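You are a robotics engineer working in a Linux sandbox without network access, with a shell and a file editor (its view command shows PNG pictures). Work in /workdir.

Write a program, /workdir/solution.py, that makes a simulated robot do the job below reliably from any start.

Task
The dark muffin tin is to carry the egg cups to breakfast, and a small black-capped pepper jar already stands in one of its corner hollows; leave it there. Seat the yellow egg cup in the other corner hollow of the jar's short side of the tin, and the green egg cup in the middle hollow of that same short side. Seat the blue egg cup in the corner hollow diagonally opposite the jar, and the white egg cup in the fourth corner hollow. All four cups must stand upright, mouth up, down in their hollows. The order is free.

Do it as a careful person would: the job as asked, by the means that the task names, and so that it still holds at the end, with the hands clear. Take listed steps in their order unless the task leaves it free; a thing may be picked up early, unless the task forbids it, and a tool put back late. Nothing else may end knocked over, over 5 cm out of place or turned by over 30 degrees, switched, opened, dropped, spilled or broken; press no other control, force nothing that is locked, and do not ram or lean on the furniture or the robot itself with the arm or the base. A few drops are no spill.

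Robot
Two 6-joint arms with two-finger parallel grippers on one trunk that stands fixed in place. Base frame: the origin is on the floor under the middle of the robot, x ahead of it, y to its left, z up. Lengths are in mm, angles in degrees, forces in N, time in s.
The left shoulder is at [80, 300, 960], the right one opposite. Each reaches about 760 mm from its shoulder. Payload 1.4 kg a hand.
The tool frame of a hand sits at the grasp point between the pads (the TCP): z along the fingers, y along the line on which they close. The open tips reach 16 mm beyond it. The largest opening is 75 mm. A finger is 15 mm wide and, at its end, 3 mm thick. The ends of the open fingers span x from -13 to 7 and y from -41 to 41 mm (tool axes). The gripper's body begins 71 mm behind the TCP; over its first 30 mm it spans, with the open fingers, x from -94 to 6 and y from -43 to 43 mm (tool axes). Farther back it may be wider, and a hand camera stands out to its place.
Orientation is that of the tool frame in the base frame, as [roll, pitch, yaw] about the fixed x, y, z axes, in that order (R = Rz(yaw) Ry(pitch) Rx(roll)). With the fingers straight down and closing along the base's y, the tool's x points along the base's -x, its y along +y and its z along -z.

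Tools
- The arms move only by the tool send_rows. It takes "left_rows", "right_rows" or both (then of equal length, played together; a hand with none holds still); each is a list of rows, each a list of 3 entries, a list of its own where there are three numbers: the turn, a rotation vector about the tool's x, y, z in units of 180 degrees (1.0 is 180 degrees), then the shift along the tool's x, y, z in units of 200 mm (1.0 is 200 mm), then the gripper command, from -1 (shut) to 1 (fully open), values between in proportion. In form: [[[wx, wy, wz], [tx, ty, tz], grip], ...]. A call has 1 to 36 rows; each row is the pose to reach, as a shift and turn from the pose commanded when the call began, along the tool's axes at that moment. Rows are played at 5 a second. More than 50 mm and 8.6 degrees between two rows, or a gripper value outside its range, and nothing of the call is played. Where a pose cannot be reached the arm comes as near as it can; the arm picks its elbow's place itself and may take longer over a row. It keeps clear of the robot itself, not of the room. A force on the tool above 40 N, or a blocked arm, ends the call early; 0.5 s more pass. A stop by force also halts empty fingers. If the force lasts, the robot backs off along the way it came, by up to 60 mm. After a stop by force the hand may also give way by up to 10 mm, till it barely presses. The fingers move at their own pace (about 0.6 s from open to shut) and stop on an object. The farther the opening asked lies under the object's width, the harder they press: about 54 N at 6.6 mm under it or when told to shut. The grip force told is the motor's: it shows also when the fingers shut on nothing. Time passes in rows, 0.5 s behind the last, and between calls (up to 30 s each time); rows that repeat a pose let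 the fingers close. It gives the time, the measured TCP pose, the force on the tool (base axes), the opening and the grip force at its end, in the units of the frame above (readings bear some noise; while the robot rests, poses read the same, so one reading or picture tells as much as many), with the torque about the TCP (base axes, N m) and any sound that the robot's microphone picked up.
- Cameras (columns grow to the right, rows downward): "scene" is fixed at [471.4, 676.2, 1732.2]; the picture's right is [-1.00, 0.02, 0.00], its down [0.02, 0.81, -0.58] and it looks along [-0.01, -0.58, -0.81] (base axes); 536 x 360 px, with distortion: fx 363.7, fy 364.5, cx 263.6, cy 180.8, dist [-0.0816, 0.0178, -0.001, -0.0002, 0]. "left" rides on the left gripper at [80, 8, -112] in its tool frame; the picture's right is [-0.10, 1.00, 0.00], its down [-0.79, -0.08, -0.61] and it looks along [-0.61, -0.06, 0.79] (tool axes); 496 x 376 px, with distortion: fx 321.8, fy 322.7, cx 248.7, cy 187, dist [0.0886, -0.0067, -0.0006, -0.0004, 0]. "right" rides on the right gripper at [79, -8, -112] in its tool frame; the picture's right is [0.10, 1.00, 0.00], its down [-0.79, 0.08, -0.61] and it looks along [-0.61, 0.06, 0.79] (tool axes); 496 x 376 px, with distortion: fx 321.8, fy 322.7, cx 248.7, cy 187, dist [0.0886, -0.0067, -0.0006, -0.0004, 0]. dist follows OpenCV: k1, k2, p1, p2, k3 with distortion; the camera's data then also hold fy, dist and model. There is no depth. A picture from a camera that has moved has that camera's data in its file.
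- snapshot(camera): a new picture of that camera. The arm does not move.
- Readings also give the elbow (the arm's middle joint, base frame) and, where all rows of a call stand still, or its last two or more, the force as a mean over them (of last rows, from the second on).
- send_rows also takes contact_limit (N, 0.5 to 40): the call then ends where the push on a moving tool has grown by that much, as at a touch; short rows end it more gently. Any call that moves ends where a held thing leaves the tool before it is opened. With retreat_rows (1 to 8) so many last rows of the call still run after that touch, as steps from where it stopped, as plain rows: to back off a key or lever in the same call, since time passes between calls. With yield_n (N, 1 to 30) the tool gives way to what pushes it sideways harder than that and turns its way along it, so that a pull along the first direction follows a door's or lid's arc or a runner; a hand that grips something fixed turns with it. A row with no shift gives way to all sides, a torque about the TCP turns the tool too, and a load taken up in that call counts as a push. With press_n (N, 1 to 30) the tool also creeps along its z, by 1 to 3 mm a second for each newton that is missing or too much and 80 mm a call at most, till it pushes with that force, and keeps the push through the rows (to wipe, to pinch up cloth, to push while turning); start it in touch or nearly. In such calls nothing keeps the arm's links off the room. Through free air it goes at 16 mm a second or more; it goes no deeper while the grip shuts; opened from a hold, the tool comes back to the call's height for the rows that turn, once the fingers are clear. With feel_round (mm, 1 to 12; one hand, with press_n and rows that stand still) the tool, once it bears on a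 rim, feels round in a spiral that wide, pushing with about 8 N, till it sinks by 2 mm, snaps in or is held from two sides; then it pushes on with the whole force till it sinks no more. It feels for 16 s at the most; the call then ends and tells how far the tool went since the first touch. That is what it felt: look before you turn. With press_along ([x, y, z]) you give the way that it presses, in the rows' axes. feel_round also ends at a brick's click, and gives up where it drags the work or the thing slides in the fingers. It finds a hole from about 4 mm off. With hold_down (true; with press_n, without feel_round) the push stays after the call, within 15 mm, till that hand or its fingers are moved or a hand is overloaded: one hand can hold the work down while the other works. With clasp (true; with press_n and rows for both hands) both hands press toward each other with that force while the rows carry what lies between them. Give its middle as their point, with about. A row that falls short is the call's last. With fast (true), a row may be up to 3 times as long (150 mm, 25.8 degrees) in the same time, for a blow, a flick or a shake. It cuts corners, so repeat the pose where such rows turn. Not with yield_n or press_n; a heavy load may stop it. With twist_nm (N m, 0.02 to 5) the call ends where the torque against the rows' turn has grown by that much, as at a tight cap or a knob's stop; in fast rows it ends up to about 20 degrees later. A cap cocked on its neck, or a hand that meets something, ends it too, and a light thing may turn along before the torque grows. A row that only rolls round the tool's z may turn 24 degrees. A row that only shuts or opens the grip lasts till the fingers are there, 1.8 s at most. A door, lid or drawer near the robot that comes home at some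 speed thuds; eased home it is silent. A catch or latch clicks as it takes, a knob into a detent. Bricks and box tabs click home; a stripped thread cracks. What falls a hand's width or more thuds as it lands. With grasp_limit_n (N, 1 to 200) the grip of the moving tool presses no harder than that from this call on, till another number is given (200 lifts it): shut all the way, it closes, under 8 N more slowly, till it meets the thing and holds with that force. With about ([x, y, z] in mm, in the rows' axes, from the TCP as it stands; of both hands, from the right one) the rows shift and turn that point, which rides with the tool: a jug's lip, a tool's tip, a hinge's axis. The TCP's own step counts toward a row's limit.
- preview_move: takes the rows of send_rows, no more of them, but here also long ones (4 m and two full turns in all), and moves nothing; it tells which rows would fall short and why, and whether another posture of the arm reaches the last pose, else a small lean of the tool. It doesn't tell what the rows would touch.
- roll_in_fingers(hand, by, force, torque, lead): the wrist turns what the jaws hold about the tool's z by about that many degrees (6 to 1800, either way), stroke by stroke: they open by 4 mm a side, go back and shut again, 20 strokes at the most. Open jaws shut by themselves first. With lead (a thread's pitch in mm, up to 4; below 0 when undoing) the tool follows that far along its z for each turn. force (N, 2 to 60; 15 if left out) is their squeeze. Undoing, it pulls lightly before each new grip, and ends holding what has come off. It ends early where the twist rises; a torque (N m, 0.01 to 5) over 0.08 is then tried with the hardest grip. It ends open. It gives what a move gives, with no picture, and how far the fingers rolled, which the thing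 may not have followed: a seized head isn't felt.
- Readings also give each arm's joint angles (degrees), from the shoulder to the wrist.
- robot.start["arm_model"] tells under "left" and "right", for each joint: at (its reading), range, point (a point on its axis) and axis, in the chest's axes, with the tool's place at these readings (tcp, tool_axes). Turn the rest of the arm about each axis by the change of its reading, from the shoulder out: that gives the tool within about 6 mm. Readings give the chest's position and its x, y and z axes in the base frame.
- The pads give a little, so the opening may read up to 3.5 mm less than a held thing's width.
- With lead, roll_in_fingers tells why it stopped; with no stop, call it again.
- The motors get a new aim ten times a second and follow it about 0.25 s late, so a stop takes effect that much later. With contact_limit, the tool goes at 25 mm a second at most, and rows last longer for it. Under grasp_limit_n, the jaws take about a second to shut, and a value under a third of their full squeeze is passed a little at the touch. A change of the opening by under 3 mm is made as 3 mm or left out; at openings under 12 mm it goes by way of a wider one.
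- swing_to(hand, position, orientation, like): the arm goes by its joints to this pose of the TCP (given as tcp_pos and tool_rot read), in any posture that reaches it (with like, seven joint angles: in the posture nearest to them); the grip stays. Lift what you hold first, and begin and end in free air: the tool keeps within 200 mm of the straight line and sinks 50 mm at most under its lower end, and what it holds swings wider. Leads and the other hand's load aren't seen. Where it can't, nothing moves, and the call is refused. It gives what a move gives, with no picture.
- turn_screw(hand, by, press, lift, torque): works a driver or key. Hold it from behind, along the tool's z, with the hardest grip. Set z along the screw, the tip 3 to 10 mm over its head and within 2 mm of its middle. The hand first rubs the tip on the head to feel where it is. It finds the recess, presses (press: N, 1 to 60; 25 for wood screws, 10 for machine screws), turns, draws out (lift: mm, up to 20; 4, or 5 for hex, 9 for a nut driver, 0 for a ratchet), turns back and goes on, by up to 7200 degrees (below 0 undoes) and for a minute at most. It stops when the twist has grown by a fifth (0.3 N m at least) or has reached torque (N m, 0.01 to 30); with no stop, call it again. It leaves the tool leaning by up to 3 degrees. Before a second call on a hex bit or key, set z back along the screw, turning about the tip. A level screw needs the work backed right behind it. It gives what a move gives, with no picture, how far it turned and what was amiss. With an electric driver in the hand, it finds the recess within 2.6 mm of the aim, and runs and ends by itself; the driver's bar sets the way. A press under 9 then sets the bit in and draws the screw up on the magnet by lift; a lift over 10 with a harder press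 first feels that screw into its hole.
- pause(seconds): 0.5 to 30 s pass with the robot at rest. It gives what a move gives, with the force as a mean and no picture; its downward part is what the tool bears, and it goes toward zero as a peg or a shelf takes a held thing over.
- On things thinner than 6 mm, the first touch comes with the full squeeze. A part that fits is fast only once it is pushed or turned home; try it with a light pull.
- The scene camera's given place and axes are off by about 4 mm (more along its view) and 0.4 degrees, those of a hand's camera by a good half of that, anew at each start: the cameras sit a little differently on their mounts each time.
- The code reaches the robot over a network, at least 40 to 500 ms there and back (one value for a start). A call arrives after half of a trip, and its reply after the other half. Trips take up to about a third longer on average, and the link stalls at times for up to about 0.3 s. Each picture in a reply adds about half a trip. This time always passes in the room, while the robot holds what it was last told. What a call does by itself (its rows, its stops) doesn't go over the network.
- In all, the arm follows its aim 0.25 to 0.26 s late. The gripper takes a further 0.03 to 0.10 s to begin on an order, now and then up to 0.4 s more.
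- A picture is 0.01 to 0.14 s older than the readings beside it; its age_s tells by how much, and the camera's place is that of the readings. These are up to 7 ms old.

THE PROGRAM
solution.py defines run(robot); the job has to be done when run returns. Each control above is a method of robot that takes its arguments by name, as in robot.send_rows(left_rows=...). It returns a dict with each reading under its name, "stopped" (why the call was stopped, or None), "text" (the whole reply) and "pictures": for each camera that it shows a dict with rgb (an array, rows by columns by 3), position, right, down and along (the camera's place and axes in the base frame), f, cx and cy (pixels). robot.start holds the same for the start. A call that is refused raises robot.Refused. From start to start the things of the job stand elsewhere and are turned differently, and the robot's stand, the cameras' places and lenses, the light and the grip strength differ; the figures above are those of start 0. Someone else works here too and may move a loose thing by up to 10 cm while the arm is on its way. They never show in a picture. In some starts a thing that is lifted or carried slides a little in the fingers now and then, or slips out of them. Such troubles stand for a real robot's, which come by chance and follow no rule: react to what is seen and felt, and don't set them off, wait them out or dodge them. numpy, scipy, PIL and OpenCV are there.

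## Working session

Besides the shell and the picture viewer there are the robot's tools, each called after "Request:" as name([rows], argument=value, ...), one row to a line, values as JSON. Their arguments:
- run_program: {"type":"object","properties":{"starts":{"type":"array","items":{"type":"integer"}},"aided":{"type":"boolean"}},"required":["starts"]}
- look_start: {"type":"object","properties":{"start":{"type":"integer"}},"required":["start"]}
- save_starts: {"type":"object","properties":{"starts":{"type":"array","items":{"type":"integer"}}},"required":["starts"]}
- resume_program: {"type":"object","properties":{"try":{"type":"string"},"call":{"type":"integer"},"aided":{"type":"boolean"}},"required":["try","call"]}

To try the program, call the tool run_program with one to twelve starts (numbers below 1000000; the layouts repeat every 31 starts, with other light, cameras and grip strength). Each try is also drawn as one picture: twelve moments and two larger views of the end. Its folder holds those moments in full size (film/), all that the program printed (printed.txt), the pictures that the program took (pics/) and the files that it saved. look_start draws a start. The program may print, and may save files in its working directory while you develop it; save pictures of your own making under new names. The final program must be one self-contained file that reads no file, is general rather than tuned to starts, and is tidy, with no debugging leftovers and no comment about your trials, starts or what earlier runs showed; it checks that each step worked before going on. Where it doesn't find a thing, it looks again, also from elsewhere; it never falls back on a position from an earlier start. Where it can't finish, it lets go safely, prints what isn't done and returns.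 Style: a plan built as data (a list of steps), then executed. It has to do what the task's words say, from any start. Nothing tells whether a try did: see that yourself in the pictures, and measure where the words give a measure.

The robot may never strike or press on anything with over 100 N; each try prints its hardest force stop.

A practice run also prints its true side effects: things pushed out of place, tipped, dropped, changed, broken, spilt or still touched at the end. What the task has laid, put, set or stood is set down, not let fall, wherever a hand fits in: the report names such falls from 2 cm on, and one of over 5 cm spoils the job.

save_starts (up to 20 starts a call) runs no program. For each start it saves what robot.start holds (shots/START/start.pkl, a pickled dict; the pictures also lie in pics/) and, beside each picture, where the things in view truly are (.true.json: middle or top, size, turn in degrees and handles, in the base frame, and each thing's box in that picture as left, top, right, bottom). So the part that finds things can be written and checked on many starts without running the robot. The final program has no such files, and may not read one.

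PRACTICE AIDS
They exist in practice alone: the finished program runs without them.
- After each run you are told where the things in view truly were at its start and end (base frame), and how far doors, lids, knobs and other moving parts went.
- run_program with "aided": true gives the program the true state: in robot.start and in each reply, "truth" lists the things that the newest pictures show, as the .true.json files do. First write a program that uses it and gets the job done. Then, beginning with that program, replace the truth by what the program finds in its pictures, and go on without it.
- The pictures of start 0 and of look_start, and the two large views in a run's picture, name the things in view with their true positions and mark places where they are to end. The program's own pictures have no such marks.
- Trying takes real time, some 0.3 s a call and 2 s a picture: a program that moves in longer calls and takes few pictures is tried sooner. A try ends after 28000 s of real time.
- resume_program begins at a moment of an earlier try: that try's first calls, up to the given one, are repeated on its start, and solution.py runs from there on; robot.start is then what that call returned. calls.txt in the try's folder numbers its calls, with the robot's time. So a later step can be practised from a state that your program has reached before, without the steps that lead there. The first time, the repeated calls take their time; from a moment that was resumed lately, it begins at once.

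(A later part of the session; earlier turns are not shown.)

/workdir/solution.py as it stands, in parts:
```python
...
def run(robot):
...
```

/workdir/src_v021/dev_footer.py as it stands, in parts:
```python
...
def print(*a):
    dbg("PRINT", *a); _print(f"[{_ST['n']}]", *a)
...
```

View /workdir/view/ends.png

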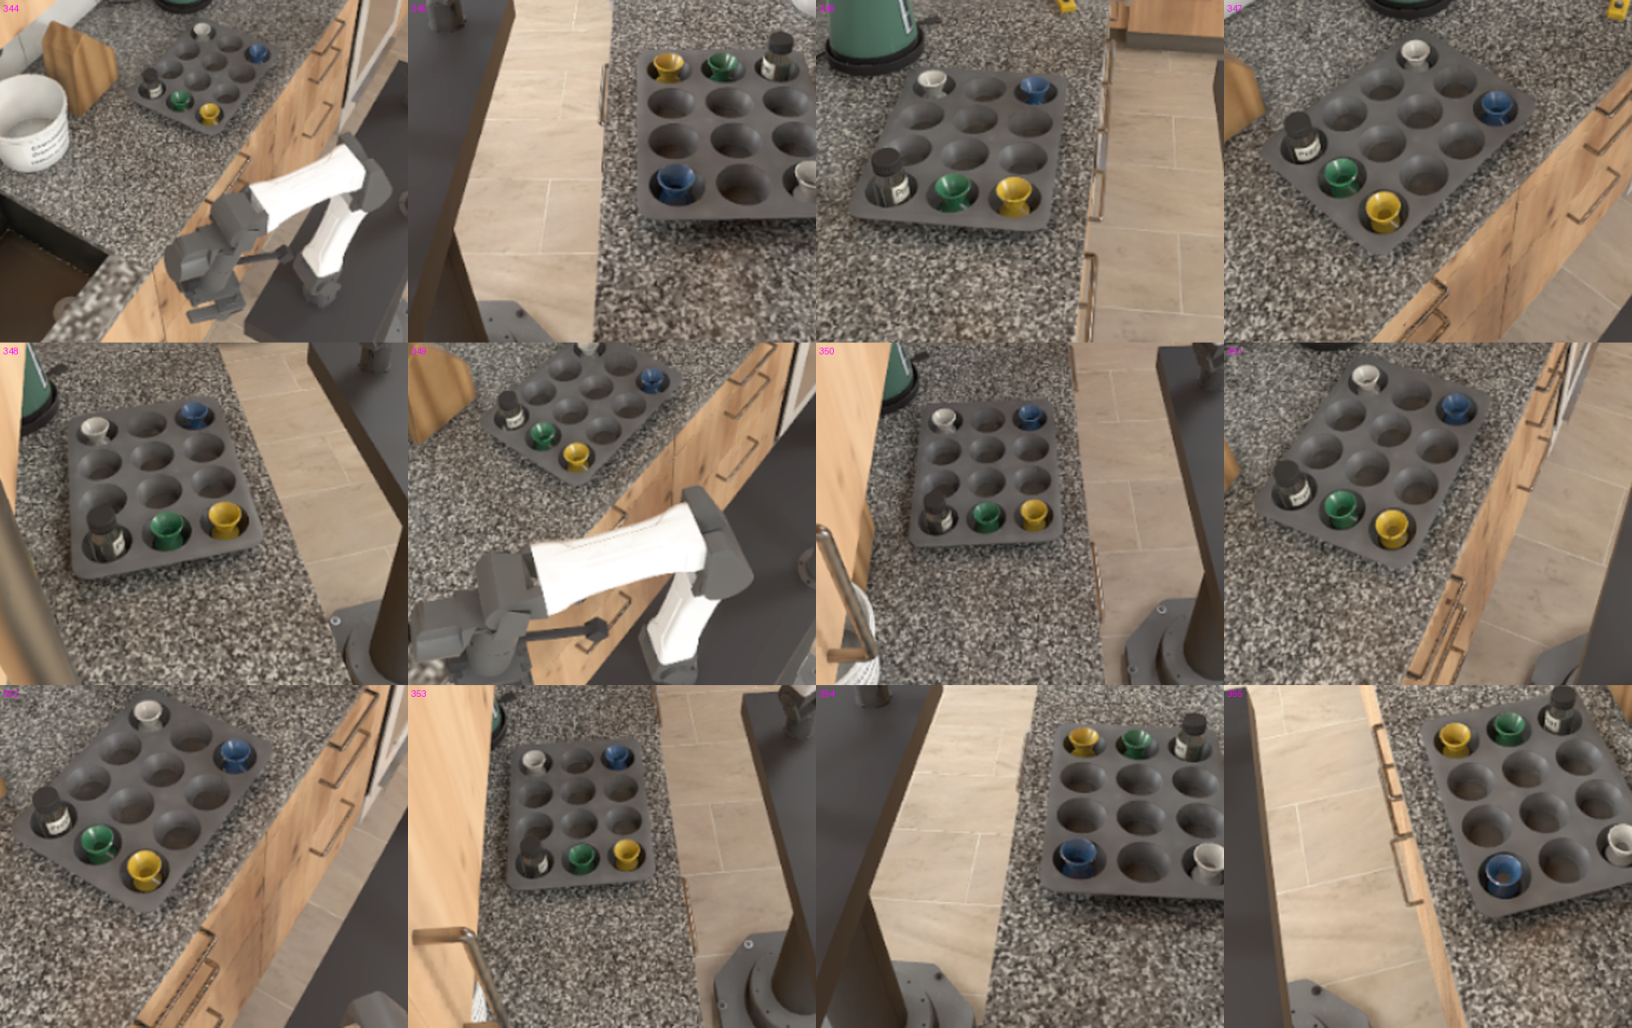

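View /workdir/view/s.png

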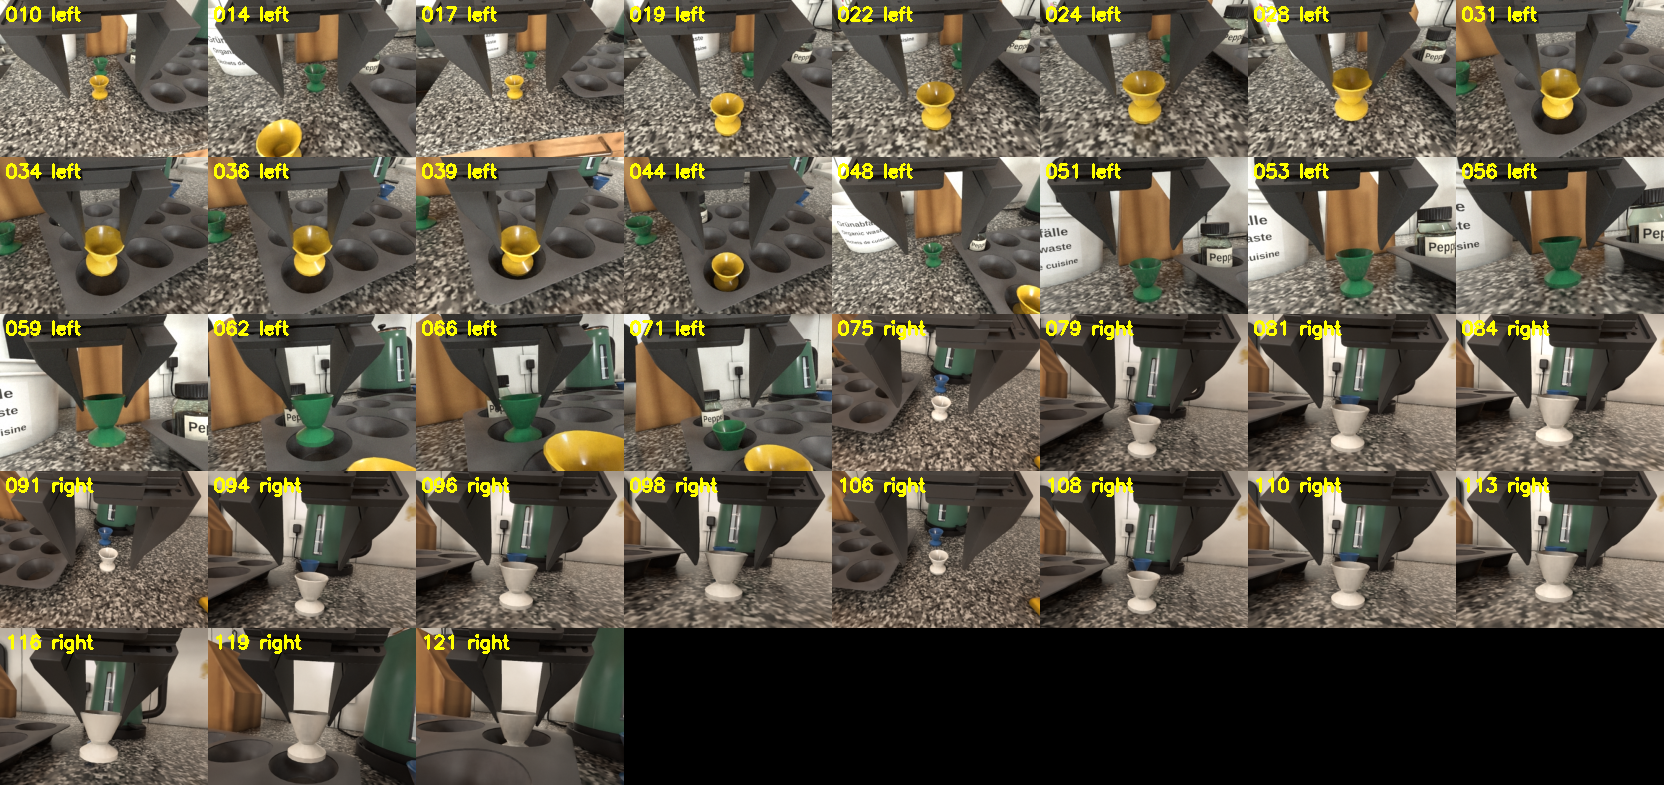

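```bash
cd /workdir && cat > /tmp/m.py <<'EOF'
import glob, cv2, numpy as np, os
def row(run, picks):
    fs=[f for f in sorted(glob.glob(f'runs/{run}/pics/*.png')) if 'scene' not in f and not os.path.basename(f).startswith('000')]
    out=[]
    for i in picks:
        im=np.ascontiguousarray(cv2.imread(fs[i])[::-1,::-1]); im=cv2.resize(im,(248,188),interpolation=cv2.INTER_AREA)
        cv2.putText(im,run[-3:]+' '+os.path.basename(fs[i])[:-4],(3,14),0,.45,(0,255,255),1); out.append(im)
    return np.hstack(out)
cv2.imwrite('view/s.png',np.vstack([row('023_start349',[17,18,19,20,-11,-2]),row('023_start345',[24,25,26,27,28,-2]),row('023_start350',[8,9,10,11,12,-1]),row('023_start352',[26,27,28,29,30,-2])]))
EOF
python /tmp/m.py
cmp solution.py solution_v021.py && cmp solution.py runs/023_start355/solution.py && echo same-as-tested
grep -nE "open\(|pickle|truth|dbg|TODO|debug|trial(s)? |start [0-9]|imwrite|import (os|sys|time)" solution.py
python - <<'EOF'
import ast,re,collections
src=open('/workdir/solution.py').read(); t=ast.parse(src)
names=set()
for n in ast.walk(t):
    if isinstance(n,(ast.FunctionDef,ast.ClassDef)): names.add(n.name)
    if isinstance(n,ast.Name) and isinstance(n.ctx,ast.Store): names.add(n.id)
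    if isinstance(n,ast.alias): names.add((n.asname or n.name))
    if isinstance(n,ast.arg): names.add(n.arg)
c=collections.Counter(re.findall(r'\w+',src))
print('used once:',[n for n in names if c[n]<2])
EOF
```

```text
same-as-tested
988:        before, trial = self.tin, copy.deepcopy(self.calibration)
used once: []
```

View /workdir/view/s.png

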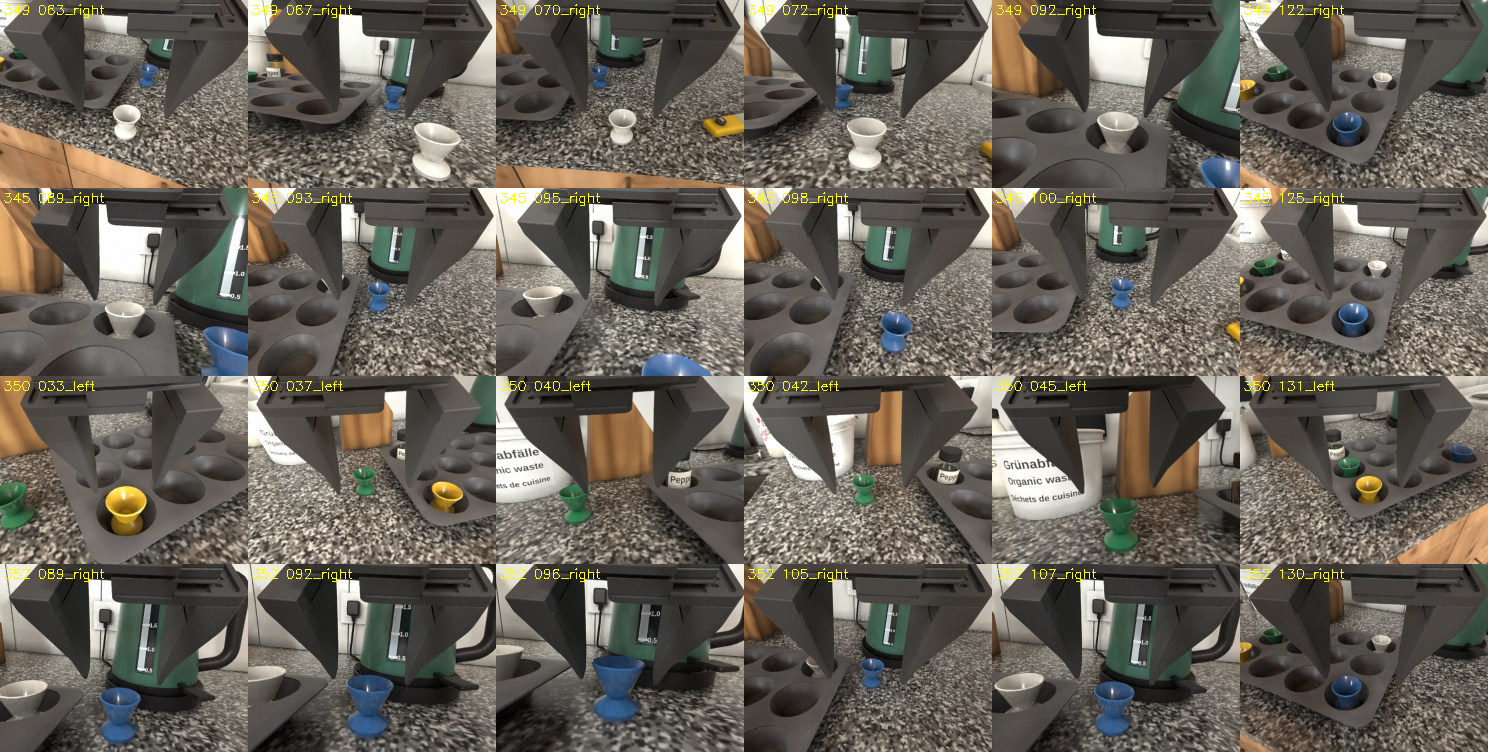

